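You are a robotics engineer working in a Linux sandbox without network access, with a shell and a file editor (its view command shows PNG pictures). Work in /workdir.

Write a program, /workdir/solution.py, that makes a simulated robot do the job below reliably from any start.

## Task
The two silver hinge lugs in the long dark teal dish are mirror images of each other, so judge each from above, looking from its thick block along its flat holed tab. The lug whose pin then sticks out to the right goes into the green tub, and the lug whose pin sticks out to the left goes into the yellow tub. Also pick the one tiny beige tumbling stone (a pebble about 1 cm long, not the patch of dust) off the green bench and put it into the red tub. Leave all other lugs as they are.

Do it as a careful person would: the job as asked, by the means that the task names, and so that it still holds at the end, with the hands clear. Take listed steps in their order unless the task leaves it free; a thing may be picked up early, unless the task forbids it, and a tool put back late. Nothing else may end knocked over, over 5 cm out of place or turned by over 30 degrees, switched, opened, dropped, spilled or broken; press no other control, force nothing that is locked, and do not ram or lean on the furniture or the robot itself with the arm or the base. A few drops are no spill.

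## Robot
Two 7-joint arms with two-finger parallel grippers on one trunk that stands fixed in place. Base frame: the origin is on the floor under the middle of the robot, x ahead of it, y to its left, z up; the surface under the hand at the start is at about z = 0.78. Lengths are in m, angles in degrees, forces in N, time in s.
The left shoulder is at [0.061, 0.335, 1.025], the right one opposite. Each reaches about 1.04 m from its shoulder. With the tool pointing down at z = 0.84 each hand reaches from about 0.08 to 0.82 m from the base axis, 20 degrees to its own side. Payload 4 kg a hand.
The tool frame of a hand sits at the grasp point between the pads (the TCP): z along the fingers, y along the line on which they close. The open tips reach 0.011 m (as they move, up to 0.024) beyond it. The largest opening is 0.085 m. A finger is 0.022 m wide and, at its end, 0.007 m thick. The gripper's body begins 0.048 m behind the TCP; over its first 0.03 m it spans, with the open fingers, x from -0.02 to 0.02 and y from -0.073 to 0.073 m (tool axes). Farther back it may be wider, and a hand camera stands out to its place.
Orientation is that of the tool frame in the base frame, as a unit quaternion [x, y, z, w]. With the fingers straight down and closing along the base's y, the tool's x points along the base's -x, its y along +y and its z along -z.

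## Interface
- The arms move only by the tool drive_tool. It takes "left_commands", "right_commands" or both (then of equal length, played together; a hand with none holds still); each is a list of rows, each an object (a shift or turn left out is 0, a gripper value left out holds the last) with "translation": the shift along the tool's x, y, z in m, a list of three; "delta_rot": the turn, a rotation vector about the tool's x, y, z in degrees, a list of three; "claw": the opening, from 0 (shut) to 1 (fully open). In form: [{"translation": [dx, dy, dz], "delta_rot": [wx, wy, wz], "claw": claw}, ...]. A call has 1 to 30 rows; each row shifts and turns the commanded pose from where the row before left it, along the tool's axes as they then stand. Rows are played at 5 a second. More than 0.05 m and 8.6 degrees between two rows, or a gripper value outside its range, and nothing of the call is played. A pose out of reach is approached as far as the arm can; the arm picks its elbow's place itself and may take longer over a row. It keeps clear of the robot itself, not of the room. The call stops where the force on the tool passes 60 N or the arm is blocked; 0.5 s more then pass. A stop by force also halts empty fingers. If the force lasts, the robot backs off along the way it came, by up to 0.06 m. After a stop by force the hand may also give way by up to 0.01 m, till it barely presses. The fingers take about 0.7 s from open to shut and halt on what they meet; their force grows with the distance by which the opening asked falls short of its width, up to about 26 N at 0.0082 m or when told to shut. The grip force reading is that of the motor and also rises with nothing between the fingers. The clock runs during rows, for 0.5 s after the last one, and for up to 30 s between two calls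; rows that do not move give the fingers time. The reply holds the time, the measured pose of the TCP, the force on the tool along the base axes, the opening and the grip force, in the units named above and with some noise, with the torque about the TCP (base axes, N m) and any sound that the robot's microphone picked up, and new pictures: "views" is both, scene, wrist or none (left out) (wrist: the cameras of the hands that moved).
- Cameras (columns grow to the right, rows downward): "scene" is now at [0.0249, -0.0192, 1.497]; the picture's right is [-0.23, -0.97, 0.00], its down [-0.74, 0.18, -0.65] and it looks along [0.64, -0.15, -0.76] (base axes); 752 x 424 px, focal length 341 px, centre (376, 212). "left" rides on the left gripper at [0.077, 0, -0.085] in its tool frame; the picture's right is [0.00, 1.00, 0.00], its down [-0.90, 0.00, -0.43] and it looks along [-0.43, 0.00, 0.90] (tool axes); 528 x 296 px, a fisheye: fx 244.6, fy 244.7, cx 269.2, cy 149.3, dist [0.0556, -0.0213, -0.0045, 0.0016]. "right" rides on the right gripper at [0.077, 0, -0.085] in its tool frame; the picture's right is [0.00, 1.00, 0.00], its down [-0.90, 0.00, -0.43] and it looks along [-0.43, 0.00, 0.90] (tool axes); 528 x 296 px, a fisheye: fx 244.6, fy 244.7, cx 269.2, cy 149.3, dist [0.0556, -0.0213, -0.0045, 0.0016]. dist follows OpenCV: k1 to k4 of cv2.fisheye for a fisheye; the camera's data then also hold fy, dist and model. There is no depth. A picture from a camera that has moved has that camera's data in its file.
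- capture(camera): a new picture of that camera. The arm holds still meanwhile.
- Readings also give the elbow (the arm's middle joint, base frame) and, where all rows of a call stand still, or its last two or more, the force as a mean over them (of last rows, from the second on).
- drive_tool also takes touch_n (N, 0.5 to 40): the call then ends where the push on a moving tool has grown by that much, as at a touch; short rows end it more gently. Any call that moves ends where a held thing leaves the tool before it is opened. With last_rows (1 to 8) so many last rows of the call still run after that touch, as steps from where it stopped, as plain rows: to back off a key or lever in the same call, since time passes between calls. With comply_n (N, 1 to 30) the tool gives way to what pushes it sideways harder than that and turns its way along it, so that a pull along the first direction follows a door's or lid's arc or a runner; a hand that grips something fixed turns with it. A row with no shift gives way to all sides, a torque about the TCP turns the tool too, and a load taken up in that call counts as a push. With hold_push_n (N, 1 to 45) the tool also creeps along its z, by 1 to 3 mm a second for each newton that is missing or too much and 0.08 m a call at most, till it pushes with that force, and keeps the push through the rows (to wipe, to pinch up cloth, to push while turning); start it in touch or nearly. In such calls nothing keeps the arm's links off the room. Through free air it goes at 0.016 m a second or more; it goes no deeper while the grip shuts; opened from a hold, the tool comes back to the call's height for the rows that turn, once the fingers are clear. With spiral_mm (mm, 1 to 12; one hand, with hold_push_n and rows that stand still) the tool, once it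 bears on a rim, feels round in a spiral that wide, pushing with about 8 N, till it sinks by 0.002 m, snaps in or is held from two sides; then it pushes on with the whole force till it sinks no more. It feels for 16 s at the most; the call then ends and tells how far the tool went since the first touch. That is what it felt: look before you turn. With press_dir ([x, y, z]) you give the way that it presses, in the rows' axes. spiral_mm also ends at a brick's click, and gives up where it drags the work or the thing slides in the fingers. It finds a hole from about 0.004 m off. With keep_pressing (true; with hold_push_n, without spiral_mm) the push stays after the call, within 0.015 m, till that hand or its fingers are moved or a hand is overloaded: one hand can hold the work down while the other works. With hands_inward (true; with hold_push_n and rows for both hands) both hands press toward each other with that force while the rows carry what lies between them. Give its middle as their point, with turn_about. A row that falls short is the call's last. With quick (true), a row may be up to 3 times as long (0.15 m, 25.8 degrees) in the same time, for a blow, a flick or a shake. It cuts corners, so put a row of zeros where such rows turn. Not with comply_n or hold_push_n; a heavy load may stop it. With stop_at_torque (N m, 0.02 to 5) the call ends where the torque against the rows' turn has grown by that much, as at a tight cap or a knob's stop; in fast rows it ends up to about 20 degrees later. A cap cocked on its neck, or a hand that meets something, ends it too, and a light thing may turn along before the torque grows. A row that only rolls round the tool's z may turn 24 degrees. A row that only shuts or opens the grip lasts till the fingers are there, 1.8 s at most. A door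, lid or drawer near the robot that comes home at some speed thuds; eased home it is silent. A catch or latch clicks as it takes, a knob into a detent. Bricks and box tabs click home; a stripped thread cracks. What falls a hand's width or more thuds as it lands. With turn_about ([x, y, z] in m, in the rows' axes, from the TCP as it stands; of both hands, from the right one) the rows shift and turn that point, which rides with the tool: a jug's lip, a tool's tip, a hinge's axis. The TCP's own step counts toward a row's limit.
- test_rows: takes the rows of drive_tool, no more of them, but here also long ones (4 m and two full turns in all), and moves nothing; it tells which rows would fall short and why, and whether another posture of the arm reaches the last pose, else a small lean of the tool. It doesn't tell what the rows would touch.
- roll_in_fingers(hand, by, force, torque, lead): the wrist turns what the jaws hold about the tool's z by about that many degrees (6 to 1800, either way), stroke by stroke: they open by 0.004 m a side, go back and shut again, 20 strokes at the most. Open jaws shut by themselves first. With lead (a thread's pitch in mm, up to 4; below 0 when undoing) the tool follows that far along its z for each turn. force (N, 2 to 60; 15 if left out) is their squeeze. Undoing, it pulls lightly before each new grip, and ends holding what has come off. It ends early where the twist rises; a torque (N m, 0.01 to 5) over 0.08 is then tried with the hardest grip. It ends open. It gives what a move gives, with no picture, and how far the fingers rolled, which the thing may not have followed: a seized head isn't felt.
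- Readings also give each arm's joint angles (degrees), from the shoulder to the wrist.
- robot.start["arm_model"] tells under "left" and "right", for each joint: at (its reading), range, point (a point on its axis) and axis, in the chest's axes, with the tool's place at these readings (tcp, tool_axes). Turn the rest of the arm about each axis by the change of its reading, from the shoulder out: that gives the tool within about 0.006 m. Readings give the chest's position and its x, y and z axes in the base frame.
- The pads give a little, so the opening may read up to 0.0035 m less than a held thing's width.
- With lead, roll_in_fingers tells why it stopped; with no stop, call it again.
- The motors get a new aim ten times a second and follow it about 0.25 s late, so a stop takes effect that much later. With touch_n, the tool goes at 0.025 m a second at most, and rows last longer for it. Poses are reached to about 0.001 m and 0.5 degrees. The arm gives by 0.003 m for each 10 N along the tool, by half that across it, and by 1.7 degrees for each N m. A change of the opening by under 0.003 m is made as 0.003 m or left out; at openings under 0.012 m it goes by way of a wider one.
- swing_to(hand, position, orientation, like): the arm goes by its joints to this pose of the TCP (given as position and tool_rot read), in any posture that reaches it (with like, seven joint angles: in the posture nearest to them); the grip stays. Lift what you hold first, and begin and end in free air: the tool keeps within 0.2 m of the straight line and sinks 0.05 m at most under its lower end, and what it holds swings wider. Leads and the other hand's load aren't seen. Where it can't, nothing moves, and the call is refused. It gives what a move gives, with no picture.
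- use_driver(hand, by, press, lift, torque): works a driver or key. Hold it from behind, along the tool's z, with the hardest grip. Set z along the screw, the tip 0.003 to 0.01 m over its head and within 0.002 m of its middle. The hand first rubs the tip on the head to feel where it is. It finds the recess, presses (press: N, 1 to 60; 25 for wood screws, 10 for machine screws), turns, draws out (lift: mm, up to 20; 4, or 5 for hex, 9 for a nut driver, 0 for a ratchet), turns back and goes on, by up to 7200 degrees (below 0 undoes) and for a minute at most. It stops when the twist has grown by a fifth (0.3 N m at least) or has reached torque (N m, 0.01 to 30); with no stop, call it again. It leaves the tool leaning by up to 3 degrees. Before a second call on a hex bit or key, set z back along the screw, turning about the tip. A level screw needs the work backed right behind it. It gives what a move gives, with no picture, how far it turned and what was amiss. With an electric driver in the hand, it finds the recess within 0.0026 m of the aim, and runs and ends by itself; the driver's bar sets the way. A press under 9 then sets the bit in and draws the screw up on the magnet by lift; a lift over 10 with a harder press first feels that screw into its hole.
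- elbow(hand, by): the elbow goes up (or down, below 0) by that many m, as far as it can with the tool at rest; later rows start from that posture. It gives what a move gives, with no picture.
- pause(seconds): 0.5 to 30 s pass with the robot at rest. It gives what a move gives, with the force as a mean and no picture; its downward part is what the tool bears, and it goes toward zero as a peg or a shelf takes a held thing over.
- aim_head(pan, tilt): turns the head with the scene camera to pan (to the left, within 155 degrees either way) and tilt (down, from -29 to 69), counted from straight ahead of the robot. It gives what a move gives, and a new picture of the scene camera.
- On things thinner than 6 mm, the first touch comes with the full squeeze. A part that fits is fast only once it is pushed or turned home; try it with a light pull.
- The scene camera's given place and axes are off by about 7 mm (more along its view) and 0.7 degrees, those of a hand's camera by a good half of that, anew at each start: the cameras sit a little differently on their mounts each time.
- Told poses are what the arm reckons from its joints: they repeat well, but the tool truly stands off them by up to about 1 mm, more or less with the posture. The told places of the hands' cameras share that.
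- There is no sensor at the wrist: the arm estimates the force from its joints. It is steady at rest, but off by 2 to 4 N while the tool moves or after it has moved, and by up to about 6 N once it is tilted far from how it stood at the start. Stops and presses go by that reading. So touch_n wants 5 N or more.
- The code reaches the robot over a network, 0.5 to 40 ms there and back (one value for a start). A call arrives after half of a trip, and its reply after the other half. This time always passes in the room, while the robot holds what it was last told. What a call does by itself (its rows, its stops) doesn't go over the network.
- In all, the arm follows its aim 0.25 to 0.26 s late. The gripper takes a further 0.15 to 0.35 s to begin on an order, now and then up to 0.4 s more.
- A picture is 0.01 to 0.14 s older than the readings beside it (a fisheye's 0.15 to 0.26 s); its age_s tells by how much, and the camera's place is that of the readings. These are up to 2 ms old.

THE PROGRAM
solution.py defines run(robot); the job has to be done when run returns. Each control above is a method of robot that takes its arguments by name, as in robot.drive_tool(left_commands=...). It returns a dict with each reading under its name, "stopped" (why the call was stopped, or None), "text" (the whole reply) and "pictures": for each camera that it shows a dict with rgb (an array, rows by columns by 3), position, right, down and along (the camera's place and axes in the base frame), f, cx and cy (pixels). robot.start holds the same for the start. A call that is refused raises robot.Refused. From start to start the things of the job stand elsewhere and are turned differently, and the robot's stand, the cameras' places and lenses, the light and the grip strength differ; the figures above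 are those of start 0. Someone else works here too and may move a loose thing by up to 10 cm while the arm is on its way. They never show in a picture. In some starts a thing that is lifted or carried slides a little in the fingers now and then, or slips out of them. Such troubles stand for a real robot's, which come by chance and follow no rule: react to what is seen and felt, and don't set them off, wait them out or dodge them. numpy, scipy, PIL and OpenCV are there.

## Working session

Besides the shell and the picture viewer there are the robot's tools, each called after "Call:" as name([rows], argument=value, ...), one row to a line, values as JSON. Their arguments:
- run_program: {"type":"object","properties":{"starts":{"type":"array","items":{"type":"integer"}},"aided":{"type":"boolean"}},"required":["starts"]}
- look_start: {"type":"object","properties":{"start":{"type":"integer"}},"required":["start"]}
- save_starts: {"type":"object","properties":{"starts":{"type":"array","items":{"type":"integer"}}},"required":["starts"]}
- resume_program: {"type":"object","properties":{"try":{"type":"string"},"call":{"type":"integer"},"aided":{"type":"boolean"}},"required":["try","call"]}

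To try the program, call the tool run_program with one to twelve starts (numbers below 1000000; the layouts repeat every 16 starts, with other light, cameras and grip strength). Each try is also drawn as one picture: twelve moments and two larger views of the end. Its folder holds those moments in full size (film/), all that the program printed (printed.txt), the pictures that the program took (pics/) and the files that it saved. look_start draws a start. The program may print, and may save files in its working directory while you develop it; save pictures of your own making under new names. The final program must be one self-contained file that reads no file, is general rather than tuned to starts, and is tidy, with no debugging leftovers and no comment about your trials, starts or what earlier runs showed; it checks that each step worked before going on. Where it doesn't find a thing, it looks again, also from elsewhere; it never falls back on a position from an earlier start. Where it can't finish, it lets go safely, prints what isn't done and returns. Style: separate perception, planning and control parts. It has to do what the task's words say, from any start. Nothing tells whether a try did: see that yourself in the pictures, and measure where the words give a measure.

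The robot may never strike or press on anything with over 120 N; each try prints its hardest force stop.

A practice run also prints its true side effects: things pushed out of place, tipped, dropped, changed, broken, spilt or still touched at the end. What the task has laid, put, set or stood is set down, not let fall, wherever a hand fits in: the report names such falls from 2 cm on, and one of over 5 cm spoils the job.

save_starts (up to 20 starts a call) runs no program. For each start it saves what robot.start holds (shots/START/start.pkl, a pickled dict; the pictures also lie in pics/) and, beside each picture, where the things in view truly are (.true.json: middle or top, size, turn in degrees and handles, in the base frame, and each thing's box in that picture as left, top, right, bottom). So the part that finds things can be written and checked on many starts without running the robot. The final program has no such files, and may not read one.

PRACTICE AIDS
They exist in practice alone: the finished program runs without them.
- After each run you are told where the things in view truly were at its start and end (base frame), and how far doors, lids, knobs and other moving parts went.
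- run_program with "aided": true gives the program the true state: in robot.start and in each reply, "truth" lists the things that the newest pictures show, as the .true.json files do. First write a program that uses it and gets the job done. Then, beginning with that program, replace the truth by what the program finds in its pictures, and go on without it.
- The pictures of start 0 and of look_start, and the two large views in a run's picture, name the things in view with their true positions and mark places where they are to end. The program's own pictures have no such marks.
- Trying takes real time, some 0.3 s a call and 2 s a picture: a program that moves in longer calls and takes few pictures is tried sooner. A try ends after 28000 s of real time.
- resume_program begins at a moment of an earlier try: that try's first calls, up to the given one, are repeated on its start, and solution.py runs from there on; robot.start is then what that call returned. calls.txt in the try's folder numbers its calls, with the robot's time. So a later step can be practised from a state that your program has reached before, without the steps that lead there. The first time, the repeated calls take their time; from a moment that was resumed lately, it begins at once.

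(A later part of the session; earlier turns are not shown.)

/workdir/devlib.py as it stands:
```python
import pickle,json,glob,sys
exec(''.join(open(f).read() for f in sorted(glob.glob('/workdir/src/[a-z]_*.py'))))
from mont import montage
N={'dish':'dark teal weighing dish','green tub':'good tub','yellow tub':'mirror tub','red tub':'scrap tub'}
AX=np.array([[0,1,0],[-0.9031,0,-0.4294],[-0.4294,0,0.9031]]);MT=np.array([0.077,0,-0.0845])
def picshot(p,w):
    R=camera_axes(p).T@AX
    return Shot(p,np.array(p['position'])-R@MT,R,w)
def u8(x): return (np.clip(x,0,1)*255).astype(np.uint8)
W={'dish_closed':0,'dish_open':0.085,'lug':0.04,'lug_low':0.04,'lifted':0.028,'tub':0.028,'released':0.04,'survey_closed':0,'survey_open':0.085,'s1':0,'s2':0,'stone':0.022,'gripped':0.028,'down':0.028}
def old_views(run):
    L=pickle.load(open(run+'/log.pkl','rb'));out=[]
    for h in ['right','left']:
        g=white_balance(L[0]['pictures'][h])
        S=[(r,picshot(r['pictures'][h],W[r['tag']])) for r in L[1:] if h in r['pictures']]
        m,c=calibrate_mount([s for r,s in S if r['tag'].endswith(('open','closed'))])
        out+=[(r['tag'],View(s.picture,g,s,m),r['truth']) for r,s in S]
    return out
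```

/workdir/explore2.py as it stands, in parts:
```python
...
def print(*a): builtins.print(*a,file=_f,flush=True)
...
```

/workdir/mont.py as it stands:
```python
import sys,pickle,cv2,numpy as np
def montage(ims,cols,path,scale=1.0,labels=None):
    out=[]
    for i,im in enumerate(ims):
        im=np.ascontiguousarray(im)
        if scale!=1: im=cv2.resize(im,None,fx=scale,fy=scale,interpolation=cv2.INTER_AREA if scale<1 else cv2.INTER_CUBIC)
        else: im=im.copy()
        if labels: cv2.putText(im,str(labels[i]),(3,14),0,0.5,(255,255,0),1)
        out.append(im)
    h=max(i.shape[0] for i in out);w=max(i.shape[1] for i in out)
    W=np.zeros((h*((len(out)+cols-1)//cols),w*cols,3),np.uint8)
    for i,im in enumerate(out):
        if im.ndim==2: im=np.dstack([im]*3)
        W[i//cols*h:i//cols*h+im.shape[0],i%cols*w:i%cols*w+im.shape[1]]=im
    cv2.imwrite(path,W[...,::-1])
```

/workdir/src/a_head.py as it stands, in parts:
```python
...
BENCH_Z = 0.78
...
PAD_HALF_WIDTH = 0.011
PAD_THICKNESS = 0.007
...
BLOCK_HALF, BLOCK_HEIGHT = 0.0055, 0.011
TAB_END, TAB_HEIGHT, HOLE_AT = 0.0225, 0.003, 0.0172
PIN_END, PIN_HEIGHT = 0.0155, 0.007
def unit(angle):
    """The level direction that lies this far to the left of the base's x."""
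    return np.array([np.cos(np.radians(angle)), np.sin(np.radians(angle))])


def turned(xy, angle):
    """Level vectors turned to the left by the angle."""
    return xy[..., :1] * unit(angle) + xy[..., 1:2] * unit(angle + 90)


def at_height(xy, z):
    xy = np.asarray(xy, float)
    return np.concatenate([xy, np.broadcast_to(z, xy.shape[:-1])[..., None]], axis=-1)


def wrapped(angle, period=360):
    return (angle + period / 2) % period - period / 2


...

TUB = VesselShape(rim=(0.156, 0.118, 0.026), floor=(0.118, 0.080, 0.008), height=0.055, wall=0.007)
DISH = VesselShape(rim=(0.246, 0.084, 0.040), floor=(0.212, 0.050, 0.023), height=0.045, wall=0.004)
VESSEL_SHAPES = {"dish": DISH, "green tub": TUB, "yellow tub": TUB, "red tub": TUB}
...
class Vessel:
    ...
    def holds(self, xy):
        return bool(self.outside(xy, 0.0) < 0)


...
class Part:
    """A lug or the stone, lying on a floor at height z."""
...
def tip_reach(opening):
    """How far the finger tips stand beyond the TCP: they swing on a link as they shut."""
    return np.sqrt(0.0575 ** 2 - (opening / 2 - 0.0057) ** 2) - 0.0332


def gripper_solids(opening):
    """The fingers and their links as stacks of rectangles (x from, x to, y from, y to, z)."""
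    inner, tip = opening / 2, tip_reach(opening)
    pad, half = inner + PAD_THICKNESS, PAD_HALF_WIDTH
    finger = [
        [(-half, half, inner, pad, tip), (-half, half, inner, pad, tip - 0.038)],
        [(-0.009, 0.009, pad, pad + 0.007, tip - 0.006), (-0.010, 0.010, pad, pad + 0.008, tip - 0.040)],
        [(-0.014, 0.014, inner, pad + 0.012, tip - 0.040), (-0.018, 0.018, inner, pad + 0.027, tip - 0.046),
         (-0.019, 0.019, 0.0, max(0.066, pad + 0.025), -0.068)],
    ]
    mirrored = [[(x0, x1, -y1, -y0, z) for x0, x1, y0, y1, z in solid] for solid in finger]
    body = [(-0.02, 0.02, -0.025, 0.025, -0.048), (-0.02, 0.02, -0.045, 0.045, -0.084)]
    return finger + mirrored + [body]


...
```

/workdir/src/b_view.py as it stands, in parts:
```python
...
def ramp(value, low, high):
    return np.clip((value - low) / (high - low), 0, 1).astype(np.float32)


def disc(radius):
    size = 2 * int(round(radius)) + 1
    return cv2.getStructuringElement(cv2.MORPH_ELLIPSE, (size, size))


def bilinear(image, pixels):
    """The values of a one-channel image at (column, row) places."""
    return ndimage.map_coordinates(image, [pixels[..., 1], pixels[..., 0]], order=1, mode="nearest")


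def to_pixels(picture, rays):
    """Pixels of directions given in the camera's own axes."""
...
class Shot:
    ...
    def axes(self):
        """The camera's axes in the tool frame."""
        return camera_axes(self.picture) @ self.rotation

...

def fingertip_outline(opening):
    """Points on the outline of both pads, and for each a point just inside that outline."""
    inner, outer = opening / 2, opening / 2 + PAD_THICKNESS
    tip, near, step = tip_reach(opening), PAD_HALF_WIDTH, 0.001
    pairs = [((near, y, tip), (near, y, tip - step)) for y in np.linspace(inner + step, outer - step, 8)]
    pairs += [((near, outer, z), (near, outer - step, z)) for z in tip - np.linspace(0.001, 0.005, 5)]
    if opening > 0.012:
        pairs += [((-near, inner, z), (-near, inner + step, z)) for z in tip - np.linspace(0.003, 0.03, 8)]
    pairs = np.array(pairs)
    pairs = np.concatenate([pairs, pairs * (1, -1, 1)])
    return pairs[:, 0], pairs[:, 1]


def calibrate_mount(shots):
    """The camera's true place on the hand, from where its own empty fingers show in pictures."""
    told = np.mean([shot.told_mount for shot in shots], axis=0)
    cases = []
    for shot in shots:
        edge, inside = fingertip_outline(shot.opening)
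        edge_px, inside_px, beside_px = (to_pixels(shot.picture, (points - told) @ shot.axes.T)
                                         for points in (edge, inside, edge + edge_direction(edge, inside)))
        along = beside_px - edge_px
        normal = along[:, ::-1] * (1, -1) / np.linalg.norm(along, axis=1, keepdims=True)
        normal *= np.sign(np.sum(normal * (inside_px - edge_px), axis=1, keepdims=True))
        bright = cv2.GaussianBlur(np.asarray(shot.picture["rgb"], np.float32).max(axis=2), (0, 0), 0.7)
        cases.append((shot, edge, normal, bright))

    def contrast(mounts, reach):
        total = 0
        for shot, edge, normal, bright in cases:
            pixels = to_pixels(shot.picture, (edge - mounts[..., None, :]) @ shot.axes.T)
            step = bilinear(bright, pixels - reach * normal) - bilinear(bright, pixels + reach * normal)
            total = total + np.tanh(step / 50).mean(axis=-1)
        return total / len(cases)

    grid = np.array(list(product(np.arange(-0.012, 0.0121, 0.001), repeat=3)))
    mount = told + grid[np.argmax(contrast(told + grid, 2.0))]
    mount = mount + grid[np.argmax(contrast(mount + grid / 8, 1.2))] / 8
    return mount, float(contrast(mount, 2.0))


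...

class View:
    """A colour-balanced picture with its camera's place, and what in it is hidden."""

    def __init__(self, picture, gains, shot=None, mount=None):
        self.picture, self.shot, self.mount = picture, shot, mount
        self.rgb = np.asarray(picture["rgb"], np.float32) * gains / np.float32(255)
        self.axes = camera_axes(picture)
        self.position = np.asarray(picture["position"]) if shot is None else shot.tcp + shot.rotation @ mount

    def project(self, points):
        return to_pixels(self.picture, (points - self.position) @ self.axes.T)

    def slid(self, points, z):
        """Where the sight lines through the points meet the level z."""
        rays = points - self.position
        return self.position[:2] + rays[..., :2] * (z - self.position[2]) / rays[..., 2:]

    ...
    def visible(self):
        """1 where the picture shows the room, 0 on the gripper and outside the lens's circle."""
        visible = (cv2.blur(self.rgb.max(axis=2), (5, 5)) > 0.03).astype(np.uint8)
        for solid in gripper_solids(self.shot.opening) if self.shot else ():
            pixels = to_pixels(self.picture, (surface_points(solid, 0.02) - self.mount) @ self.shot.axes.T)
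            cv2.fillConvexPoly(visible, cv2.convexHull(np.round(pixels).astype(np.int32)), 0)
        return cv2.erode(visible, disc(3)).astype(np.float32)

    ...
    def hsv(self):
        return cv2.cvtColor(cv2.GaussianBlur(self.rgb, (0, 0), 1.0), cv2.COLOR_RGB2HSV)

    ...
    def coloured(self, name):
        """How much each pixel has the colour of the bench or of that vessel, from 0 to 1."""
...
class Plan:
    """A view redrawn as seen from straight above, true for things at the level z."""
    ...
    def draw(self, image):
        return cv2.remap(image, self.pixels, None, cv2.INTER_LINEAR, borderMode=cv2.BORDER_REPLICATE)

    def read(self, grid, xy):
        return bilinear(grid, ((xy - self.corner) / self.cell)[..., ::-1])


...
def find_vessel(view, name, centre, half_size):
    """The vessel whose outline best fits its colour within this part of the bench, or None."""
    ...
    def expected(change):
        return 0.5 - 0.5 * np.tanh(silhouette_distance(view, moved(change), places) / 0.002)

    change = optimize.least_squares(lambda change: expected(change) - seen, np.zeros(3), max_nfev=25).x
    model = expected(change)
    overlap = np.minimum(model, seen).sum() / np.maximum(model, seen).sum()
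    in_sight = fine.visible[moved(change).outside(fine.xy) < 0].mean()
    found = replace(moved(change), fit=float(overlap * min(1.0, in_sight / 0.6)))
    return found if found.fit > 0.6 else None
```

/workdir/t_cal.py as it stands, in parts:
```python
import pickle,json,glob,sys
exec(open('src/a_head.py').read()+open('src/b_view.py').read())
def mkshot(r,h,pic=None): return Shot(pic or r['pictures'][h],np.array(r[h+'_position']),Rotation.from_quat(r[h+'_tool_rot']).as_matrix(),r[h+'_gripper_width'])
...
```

View /tmp/o.png

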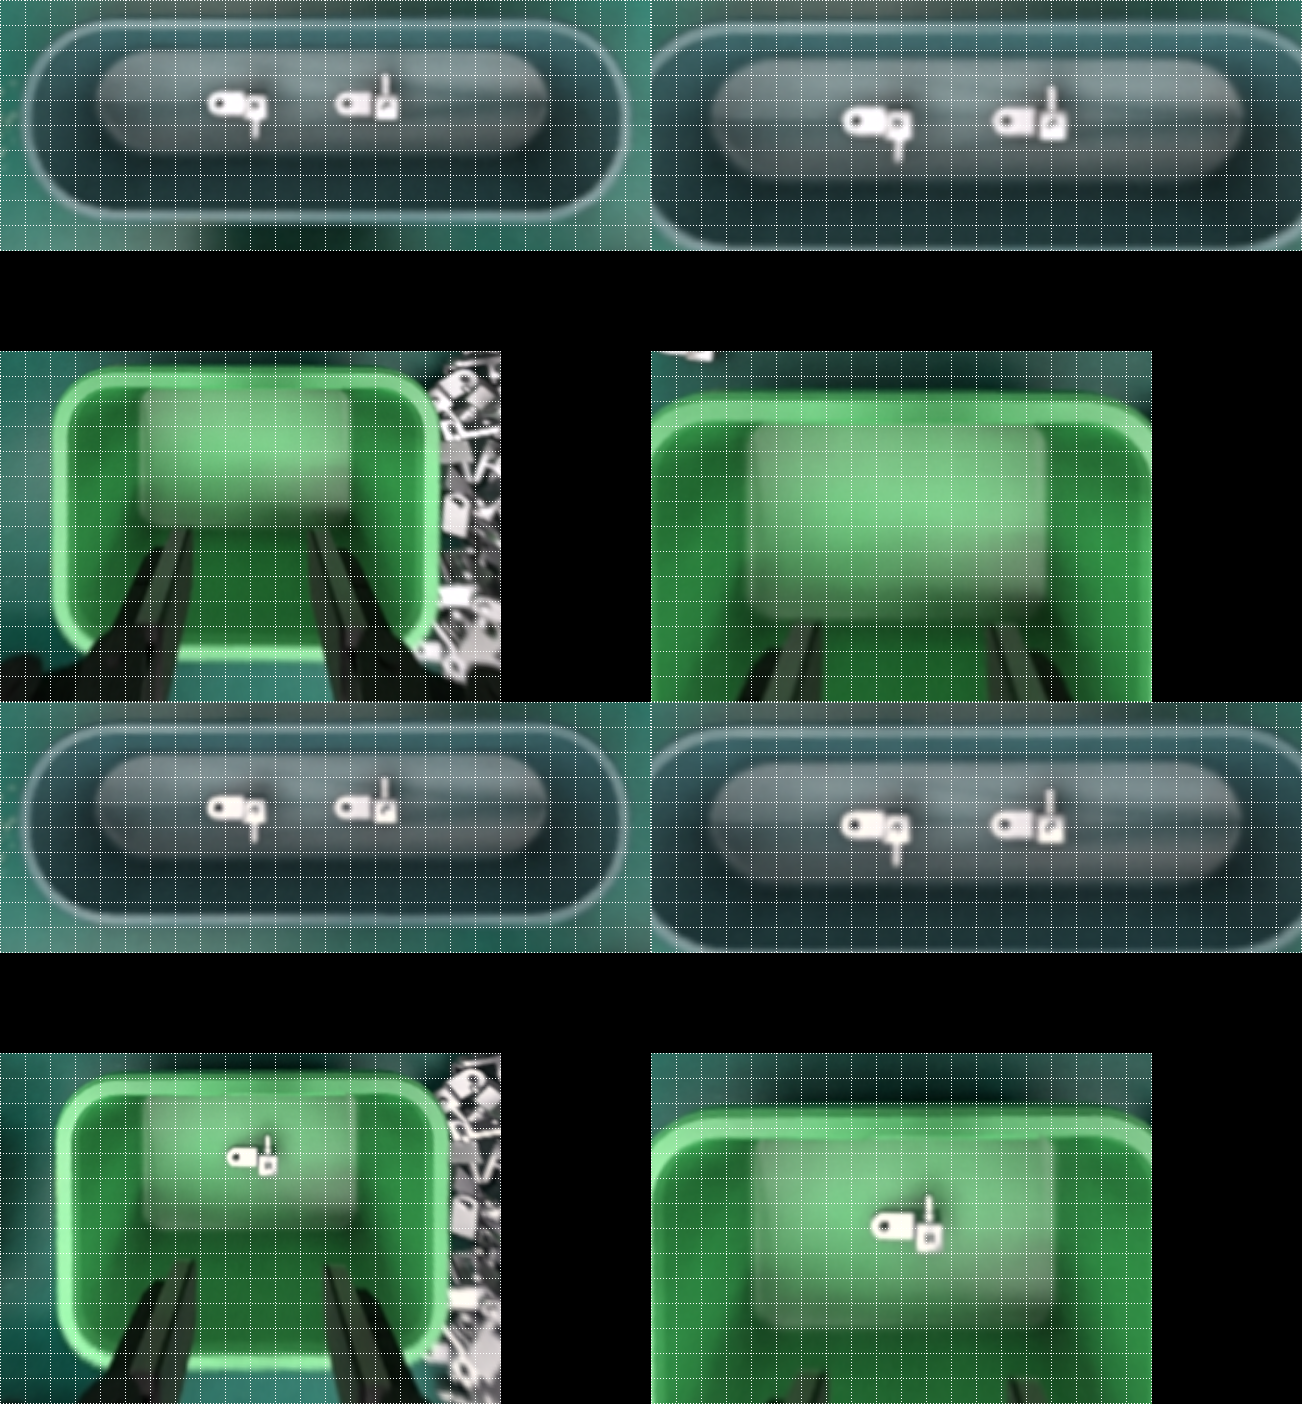

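```bash
cd /workdir; python3 - <<'E'
s=open('src/b_view.py').read()
a=s.index('def fingertip_outline');b=s.index('class View:')
s=s[:a]+'''def fingertip_outline(opening):
    """Points on the outline of both pads, each with a step along that outline and one inward."""
    inner, outer = opening / 2, opening / 2 + PAD_THICKNESS
    tip, near = tip_reach(opening), PAD_HALF_WIDTH
    y_step, z_step = np.array([0, 0.001, 0]), np.array([0, 0, 0.001])
    outline = [((near, y, tip), y_step, -z_step) for y in np.linspace(inner + 0.001, outer - 0.001, 8)]
    outline += [((near, outer, tip - back), z_step, -y_step) for back in np.linspace(0.001, 0.005, 5)]
    if opening > 0.012:
        outline += [((-near, inner, tip - back), z_step, y_step) for back in np.linspace(0.003, 0.03, 10)]
    outline = np.array(outline)
    return np.moveaxis(np.concatenate([outline, outline * (1, -1, 1)]), 1, 0)


def calibrate_mount(opened, shut):
    """The camera's true place on the hand, and how well that fits (0 to 1).

    Two pictures from one pose differ just where the open and the shut fingers are.
    """
    first, second = (cv2.GaussianBlur(np.asarray(shot.picture["rgb"], np.float32), (0, 0), 0.7)
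                     for shot in (opened, shut))
    exposure = np.median((first.sum(axis=2) + 1) / (second.sum(axis=2) + 1))
    fingers = np.linalg.norm(first - exposure * second, axis=2)
    edge, along, inward = np.concatenate([fingertip_outline(shot.opening) for shot in (opened, shut)], axis=1)
    told = opened.told_mount

    def pixels(points, mounts):
        return to_pixels(opened.picture, (points - mounts[..., None, :]) @ opened.axes.T)

    tangent = pixels(edge + along, told) - pixels(edge, told)
    normal = tangent[:, ::-1] * (1, -1) / np.linalg.norm(tangent, axis=1, keepdims=True)
    normal *= np.sign(np.sum(normal * (pixels(edge + inward, told) - pixels(edge, told)), axis=1, keepdims=True))

    def contrast(mounts, reach):
        places = pixels(edge, mounts)
        inside, outside = (bilinear(fingers, places + side * reach * normal) for side in (1, -1))
        return (inside - outside) / (bilinear(fingers, places + 3 * normal) + outside + 15)

    grid = np.array(list(product(np.arange(-0.014, 0.0141, 0.001), repeat=3)))
    mount = told + grid[np.argmax(contrast(told + grid, 2.0).mean(axis=1))]
    places = pixels(edge, mount)
    weight = 1 / (bilinear(fingers, places + 3 * normal) + 15)
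    places = pixels(edge, mount + grid / 6)
    steepness = weight * (bilinear(fingers, places + 1.3 * normal) - bilinear(fingers, places - 1.3 * normal))
    mount = mount + grid[np.argmax(steepness.mean(axis=1))] / 6
    return mount, float(contrast(mount, 3.0).mean())


'''+s[b:]
s=s.replace("    return found if found.fit > 0.6 else None","    return found if found.fit > 0.4 else None")
open('src/b_view.py','w').write(s)
s=open('src/a_head.py').read()
s=s.replace("rim=(0.246, 0.084, 0.040), floor=(0.212, 0.050, 0.023)","rim=(0.243, 0.082, 0.039), floor=(0.212, 0.049, 0.023)").replace("rim=(0.156, 0.118, 0.026), floor=(0.118, 0.080, 0.008), height=0.055, wall=0.007","rim=(0.156, 0.117, 0.026), floor=(0.118, 0.080, 0.008), height=0.055, wall=0.005")
s=s.replace("body = [(-0.02, 0.02, -0.025, 0.025, -0.048), (-0.02, 0.02, -0.045, 0.045, -0.084)]","body = [(-0.012, 0.012, -0.025, 0.025, -0.048), (-0.016, 0.016, -0.045, 0.045, -0.084)]")
open('src/a_head.py','w').write(s)
E
cat > src/c_parts.py <<'E'
def metal_map(plan):
    """How much each cell of a plan stands out from its ground as bright or grey metal, 0 to 1."""
    rgb = plan.draw(plan.view.rgb)
    rgb[~plan.visible] = np.median(rgb[plan.visible], axis=0) if plan.visible.any() else 0
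    smooth = cv2.GaussianBlur(rgb, (0, 0), 0.0005 / plan.cell)
    white, value = smooth.min(axis=2), smooth.max(axis=2)
    saturation = (value - white) / (value + 0.01)
    ground = disc(0.010 / plan.cell)
    ground_white = cv2.morphologyEx(white, cv2.MORPH_OPEN, ground)
    ground_saturation = cv2.morphologyEx(saturation, cv2.MORPH_CLOSE, ground)
    bright = ramp(white - ground_white, 0.06, 0.30)
    grey = ramp(ground_saturation - saturation, 0.10, 0.35) * ramp(saturation, 0.25, 0.12)
    return np.maximum(bright, grey) * plan.visible


def blobs(plan, mask):
    """For each patch of the mask: its cells, middle, the yaw of its long side, length and width."""
    count, labels, stats, _ = cv2.connectedComponentsWithStats(mask.astype(np.uint8))
    for index in np.flatnonzero(stats[:count, cv2.CC_STAT_AREA] * plan.cell ** 2 > 8e-6)[1:]:
        cells = labels == index
        xy = plan.xy[cells]
        long_side = np.linalg.eigh(np.cov(xy.T))[1][:, 1]
        yaw = np.degrees(np.arctan2(long_side[1], long_side[0]))
        length, width = np.ptp(turned(xy, -yaw), axis=0) + plan.cell
        yield cells, xy.mean(axis=0), yaw, length, width


def lug_template(pin):
    """Points of an upright lug's top faces (weight above 0) and of the ground just beside them."""
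    side = 1 if pin == "left" else -1
    half, gap = BLOCK_HALF, BLOCK_HALF + 0.002
    inner = (-0.004, 0.0, 0.004)
    stretch = np.linspace(gap + 0.002, PIN_END - 0.001, 4)
    tab = np.linspace(0.010, TAB_END - half, 4)
    round_end = [(TAB_END - half, 0) + radius * unit(angle)
                 for radius in (0.004, gap) for angle in range(-60, 61, 30)]
    points = [(along, across, BLOCK_HEIGHT, 1) for along in inner for across in inner if along or across]
    points += [(along, across, TAB_HEIGHT, 1) for along in tab for across in (-0.004, 0.004)]
    points += [(*xy, TAB_HEIGHT, 1) for xy in round_end[:5]]
    points += [(0, side * across, PIN_HEIGHT, 2) for across in stretch]
    points += [(*xy, TAB_HEIGHT, -1) for xy in round_end[5:]]
    points += [(HOLE_AT, 0, TAB_HEIGHT, -3)]
    points += [(-gap, across, BLOCK_HEIGHT / 2, -1) for across in inner]
    points += [(along, across, TAB_HEIGHT, -1) for along in tab for across in (-gap, gap)]
    points += [(along, side * across, PIN_HEIGHT, -1) for along in (-0.004, 0.004) for across in stretch]
    points += [(0, -side * across, PIN_HEIGHT, -2) for across in stretch]
    points = np.array(points)
    return points[:, :2], points[:, 2], points[:, 3]


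def fit_upright_lug(view, xy, z, pin):
    """The best (score, block's place, yaw) of an upright lug with that pin near xy."""
    outline, heights, weights = lug_template(pin)
    white = cv2.GaussianBlur(view.rgb.min(axis=2), (0, 0), 0.5)
    share = np.abs(weights) / np.abs(weights).sum()
    wanted = np.sign(weights) - share @ np.sign(weights)

    def best_of(middles, yaws):
        places = np.array([middles[:, None] + turned(outline - (0.008, 0), yaw) for yaw in yaws])
        seen = bilinear(white, view.project(at_height(places, z + heights)))
        seen -= (seen @ share)[..., None]
        match = (seen * wanted) @ share / np.sqrt((seen ** 2 @ share + 1e-4) * (wanted ** 2 @ share))
        turn, place = np.unravel_index(np.argmax(match), match.shape)
        return float(match[turn, place]), middles[place], yaws[turn]

    steps = np.array(list(product(range(-5, 6), repeat=2)))
    _, middle, yaw = best_of(xy + 0.0012 * steps, np.arange(0, 360, 8.0))
    score, middle, yaw = best_of(middle + 0.0003 * steps, yaw + np.arange(-8, 8.1, 1.0))
    return score, middle - 0.008 * unit(yaw), wrapped(yaw)


def floor_under(xy, vessels):
    return next((vessel.floor_z for vessel in vessels if vessel.holds(xy)), BENCH_Z)


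def find_lugs(view, centre, radius, vessels):
    """The single lugs within a radius; an upright one gets the side of its pin."""
    plan = Plan(view, centre, radius + 0.03, BENCH_Z + 0.008, 0.0007)
    metal = metal_map(plan)
    mask = cv2.morphologyEx((metal > 0.5).astype(np.uint8), cv2.MORPH_CLOSE, disc(0.002 / plan.cell))
    saturation = plan.draw(view.hsv[..., 1])
    lugs = []
    for cells, xy, yaw, length, width in blobs(plan, mask):
        area = cells.sum() * plan.cell ** 2
        if not (90e-6 < area < 700e-6 and length < 0.042 and width > 0.007 and np.linalg.norm(xy - centre) < radius):
            continue
        if np.percentile(saturation[cells], 30) > 0.16:
            continue
        z = floor_under(xy, vessels)
        xy = view.slid(at_height(xy, plan.z), z + 0.005)
        lug = Part("lug", xy, z, yaw, length, width)
        fits = {pin: fit_upright_lug(view, xy, z, pin) for pin in ("left", "right")}
        pin, other = sorted(fits, key=lambda side: -fits[side][0])
        score, block, tab_yaw = fits[pin]
        if score > 0.72 and score > fits[other][0] + 0.08:
            lug = replace(lug, xy=block, yaw=tab_yaw, pin=pin)
        lugs.append(replace(lug, score=score))
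    return lugs


def find_stones(view, centre, radius, vessels):
    """Lone beige lumps of a pebble's size within a radius, the likeliest first."""
    plan = Plan(view, centre, radius + 0.03, BENCH_Z + 0.004, 0.0007 if radius < 0.15 else 0.001)
    rgb = cv2.GaussianBlur(plan.draw(view.rgb), (0, 0), 0.0007 / plan.cell)
    red, green, blue = np.moveaxis(rgb, -1, 0)
    beige = np.minimum(red, green) - blue
    lift = beige - cv2.morphologyEx(beige, cv2.MORPH_OPEN, disc(0.008 / plan.cell))
    mask = (beige > 0.03) & (lift > 0.03) & (green > 0.62 * red) & (blue > 0.4 * green) & plan.visible
    plain = plan.draw(np.maximum(view.coloured("bench"), view.coloured("red tub")))
    stones = []
    for cells, xy, yaw, length, width in blobs(plan, mask):
        if not (0.004 < length < 0.016 and 0.003 < width and np.linalg.norm(xy - centre) < radius):
            continue
        distance = np.linalg.norm(plan.xy - xy, axis=-1)
        ring = (distance > 0.009) & (distance < 0.016) & plan.visible
        around = (distance > 0.009) & (distance < 0.03) & plan.visible
        if ring.sum() < 20:
            continue
        brightness = np.percentile(green[cells], 75) / np.median(green[ring])
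        alone = plain[ring].mean()
        specks = mask[around].sum() / cells.sum()
        if brightness > 1.2 and alone > 0.45 and specks < 0.8:
            z = floor_under(xy, vessels)
            score = alone * min(1.0, np.percentile(beige[cells], 75) / 0.1) * min(1.0, brightness / 1.6)
            stones.append(Part("stone", view.slid(at_height(xy, plan.z), z + 0.004), z, yaw, length, width, score))
    return sorted(stones, key=lambda stone: -stone.score)


E
python3 - <<'E'
s=open('/workdir/devlib.py').read()
s=s.replace("m,c=calibrate_mount([s for r,s in S if r['tag'].endswith(('open','closed'))])","m,c=calibrate_mount(*[s for r,s in S if r['tag'].endswith(('open','closed'))][::-1]);print(h,np.round((m-MT)*1000,1),round(c,2))")
open('/workdir/devlib.py','w').write(s)
E
cat > /tmp/t.py <<'E'
import sys,time; sys.path.insert(0,'/workdir')
from devlib import *
ims=[]
for run in ['runs/004_start0','runs/005_start1']:
    V=old_views(run)
    for tag,v,T in V:
        t0=time.time()
        ves=[f for n in N if (f:=find_vessel(v,n,v.position[:2],0.2))]
        o=tag
        for f in ves:
            t=[t for t in T if t['name']==N[f.name]]
            if t: o+=' |%s %.0f %.0f %.0f° %.2f'%(f.name[0],*((f.xy-t[0]['centre'][:2])*1000),wrapped(f.yaw-t[0]['yaw'],180),f.fit)
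            else: o+=' |%s %s %.2f'%(f.name[0],f.xy.round(3),f.fit)
        for l in find_lugs(v,v.shot.tcp[:2],0.14,ves): o+=' |L %s %.0f %s %.2f'%(l.xy.round(4),l.yaw,l.pin,l.score)
        for l in find_stones(v,v.shot.tcp[:2],0.25,ves): o+=' |S %s %.0f %.4f %.4f %.2f'%(l.xy.round(4),l.yaw,l.length,l.width,l.score)
        print(o,'%.1fs'%(time.time()-t0))
        if tag in('lug','released','survey_closed','stone','tub'):
            p=Plan(v,v.shot.tcp[:2],(0.1,0.14),0.788,0.001);ims+=[u8(p.draw(v.rgb)),u8(metal_map(p))]
montage(ims[:30],6,'/tmp/o.png')
E
python3 /tmp/t.py
```

```text
right [ 0.5 -1.7 -0.8] 0.42
left [ 1.8 -8.  -1.7] 0.25
dish_closed |d -2 -1 -0° 0.93 |g -1 -1 1° 0.88 |L [ 0.6091 -0.313 ] -92 right 0.96 |L [ 0.608  -0.3722] -89 left 0.95 0.6s
dish_open |d -2 -2 -0° 0.93 |g -1 -3 -0° 0.61 |y -6 -3 1° 0.85 |L [ 0.6089 -0.3133] -92 right 0.96 |L [ 0.6081 -0.3725] -90 left 0.96 0.7s
lug |d -3 -1 -0° 0.84 |L [ 0.6091 -0.3134] -91 right 0.97 |L [ 0.6079 -0.3723] -89 left 0.95 0.7s
lug_low |d -3 2 -1° 0.73 |L [ 0.6078 -0.3138] -91 right 0.95 |L [ 0.6062 -0.3721] -91 left 0.97 0.6s
gripped |d 4 7 -5° 0.46 |L [ 0.6076 -0.3138] -92 right 0.85 |L [ 0.6062 -0.3709] -91 left 0.97 |L [ 0.6047 -0.3574] 152 None 0.66 0.6s
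lifted |d -4 -1 0° 0.80 |L [ 0.6076 -0.3721] -89 left 0.98 0.4s
tub |d 1 6 -0° 0.89 |y 4 8 0° 0.73 |L [ 0.6995 -0.2574] -97 right 0.95 |L [ 0.8135 -0.212 ] 85 None 0.42 0.7s
down |g -5 -2 -0° 0.48 |L [ 0.6988 -0.2565] -96 right 0.97 0.3s
released |g -5 -3 -0° 0.93 |y 16 10 -15° 0.73 |L [ 0.6983 -0.2587] -96 right 0.98 0.4s
lug |d -3 -4 -0° 0.78 |g -6 -5 -3° 0.45 |L [ 0.617  -0.5033] -180 None 0.60 |L [ 0.6084 -0.3732] -92 left 0.97 |L [ 0.6948 -0.2638] -97 right 0.89 0.8s
lug_low |d -2 -6 0° 0.70 |L [ 0.6077 -0.3733] -90 left 0.97 0.5s
gripped |d 2 -9 3° 0.47 |L [ 0.6073 -0.3743] -91 left 0.90 |S [ 0.4993 -0.2302] 77 0.0108 0.0058 0.26 0.5s
lifted |d -4 -3 -0° 0.76 |L [ 0.6173 -0.5035] 166 None 0.56 0.5s
tub |d -3 -7 -5° 0.75 |y 2 -4 -0° 0.76 0.5s
down |y -0 -4 0° 0.47 |L [ 0.7946 -0.4481] -22 left 0.88 0.7s
released |d -7 -5 -5° 0.73 |y 2 -7 -0° 0.73 |L [ 0.7936 -0.4504] -26 left 0.96 0.6s
survey_closed |r -5 -1 -1° 0.82 |L [0.6506 0.3722] 35 left 0.79 |L [0.7349 0.1991] -130 left 0.85 |L [0.7331 0.2175] 142 None 0.49 |L [0.7299 0.2867] 107 None 0.51 |L [0.7311 0.2564] -24 right 0.77 |S [0.6011 0.2678] 163 0.0095 0.0070 1.00 0.9s
survey_open |r -5 -2 -1° 0.82 |L [0.6172 0.381 ] 95 None 0.65 |L [0.6502 0.3715] 35 left 0.82 |L [0.731  0.2568] -28 right 0.84 |S [0.6008 0.2672] 166 0.0092 0.0073 1.00 0.6s
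s1 |r -1 -2 0° 0.89 |S [0.6018 0.2674] 157 0.0097 0.0073 1.00 0.3s
stone |r -4 -2 -1° 0.92 |L [0.6503 0.3719] 34 left 0.84 |S [0.6007 0.2672] 163 0.0095 0.0073 1.00 0.4s
right [ 0.8  2.3 -4. ] 0.37
left [ 1.  -0.7  3.7] 0.25
dish_closed |d -2 1 0° 0.94 |g -0 4 2° 0.88 |L [ 0.6094 -0.2604] -92 right 0.97 |L [ 0.6085 -0.3203] -89 left 0.97 |L [ 0.7452 -0.3635] 81 None 0.51 0.7s
dish_open |d -2 1 0° 0.94 |g -2 1 0° 0.57 |y 0 1 -5° 0.85 |L [ 0.609  -0.2609] -93 right 0.96 |L [ 0.6085 -0.3202] -90 left 0.96 0.7s
lug |d -2 2 0° 0.88 |L [ 0.6097 -0.2605] -90 right 0.96 |L [ 0.6088 -0.3202] -88 left 0.96 0.6s
lug_low |d -3 3 0° 0.81 |L [ 0.6088 -0.2608] -92 right 0.96 |L [ 0.6077 -0.3199] -89 left 0.97 0.5s
lifted |d -4 1 0° 0.82 |L [ 0.6075 -0.3205] -88 left 0.98 |S [ 0.5003 -0.1517] 90 0.0090 0.0030 0.27 0.5s
tub |g -0 3 0° 0.87 |y 9 8 -13° 0.66 0.4s
released |g -3 2 0° 0.91 |y 4 7 -12° 0.66 |L [ 0.7686 -0.1186] -92 right 0.95 0.5s
lug |d -2 0 -0° 0.89 |g -5 -0 -1° 0.58 |L [ 0.6091 -0.3202] -89 left 0.98 0.5s
lug_low |d -2 -1 0° 0.81 |L [ 0.6087 -0.3201] -90 left 0.97 0.4s
lifted |d -3 1 -0° 0.84 |L [ 0.6166 -0.4531] 180 None 0.53 0.4s
tub |g 0 2 -2° 0.76 |y -4 4 -0° 0.87 0.3s
released |g 1 3 -3° 0.76 |y -3 3 -0° 0.91 |L [ 0.7897 -0.3412] -97 left 0.95 0.4s
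survey_closed |r -2 3 -0° 0.83 |L [0.6538 0.4261] 36 left 0.83 |L [0.7346 0.3119] -29 right 0.84 |S [0.66   0.2755] 131 0.0096 0.0069 1.00 0.5s
survey_open |r -1 3 -0° 0.83 |L [0.6541 0.4262] 35 left 0.84 |S [0.6603 0.2756] 125 0.0096 0.0072 1.00 |S [0.5179 0.5366] 93 0.0140 0.0052 0.22 |S [0.6749 0.1199] -156 0.0077 0.0037 0.17 0.5s
s1 |r 3 2 0° 0.89 |S [0.6606 0.2752] 120 0.0096 0.0073 1.00 |S [0.7266 0.245 ] -142 0.0094 0.0056 0.38 |S [0.7346 0.5044] 0 0.0050 0.0040 0.34 0.3s
stone |r 3 4 -0° 0.72 |L [0.7262 0.2382] 139 None 0.52 |S [0.6609 0.2756] 131 0.0089 0.0075 1.00 |S [0.6697 0.438 ] 126 0.0082 0.0037 0.28 |S [0.7155 0.1479] 172 0.0041 0.0032 0.18 0.4s
```

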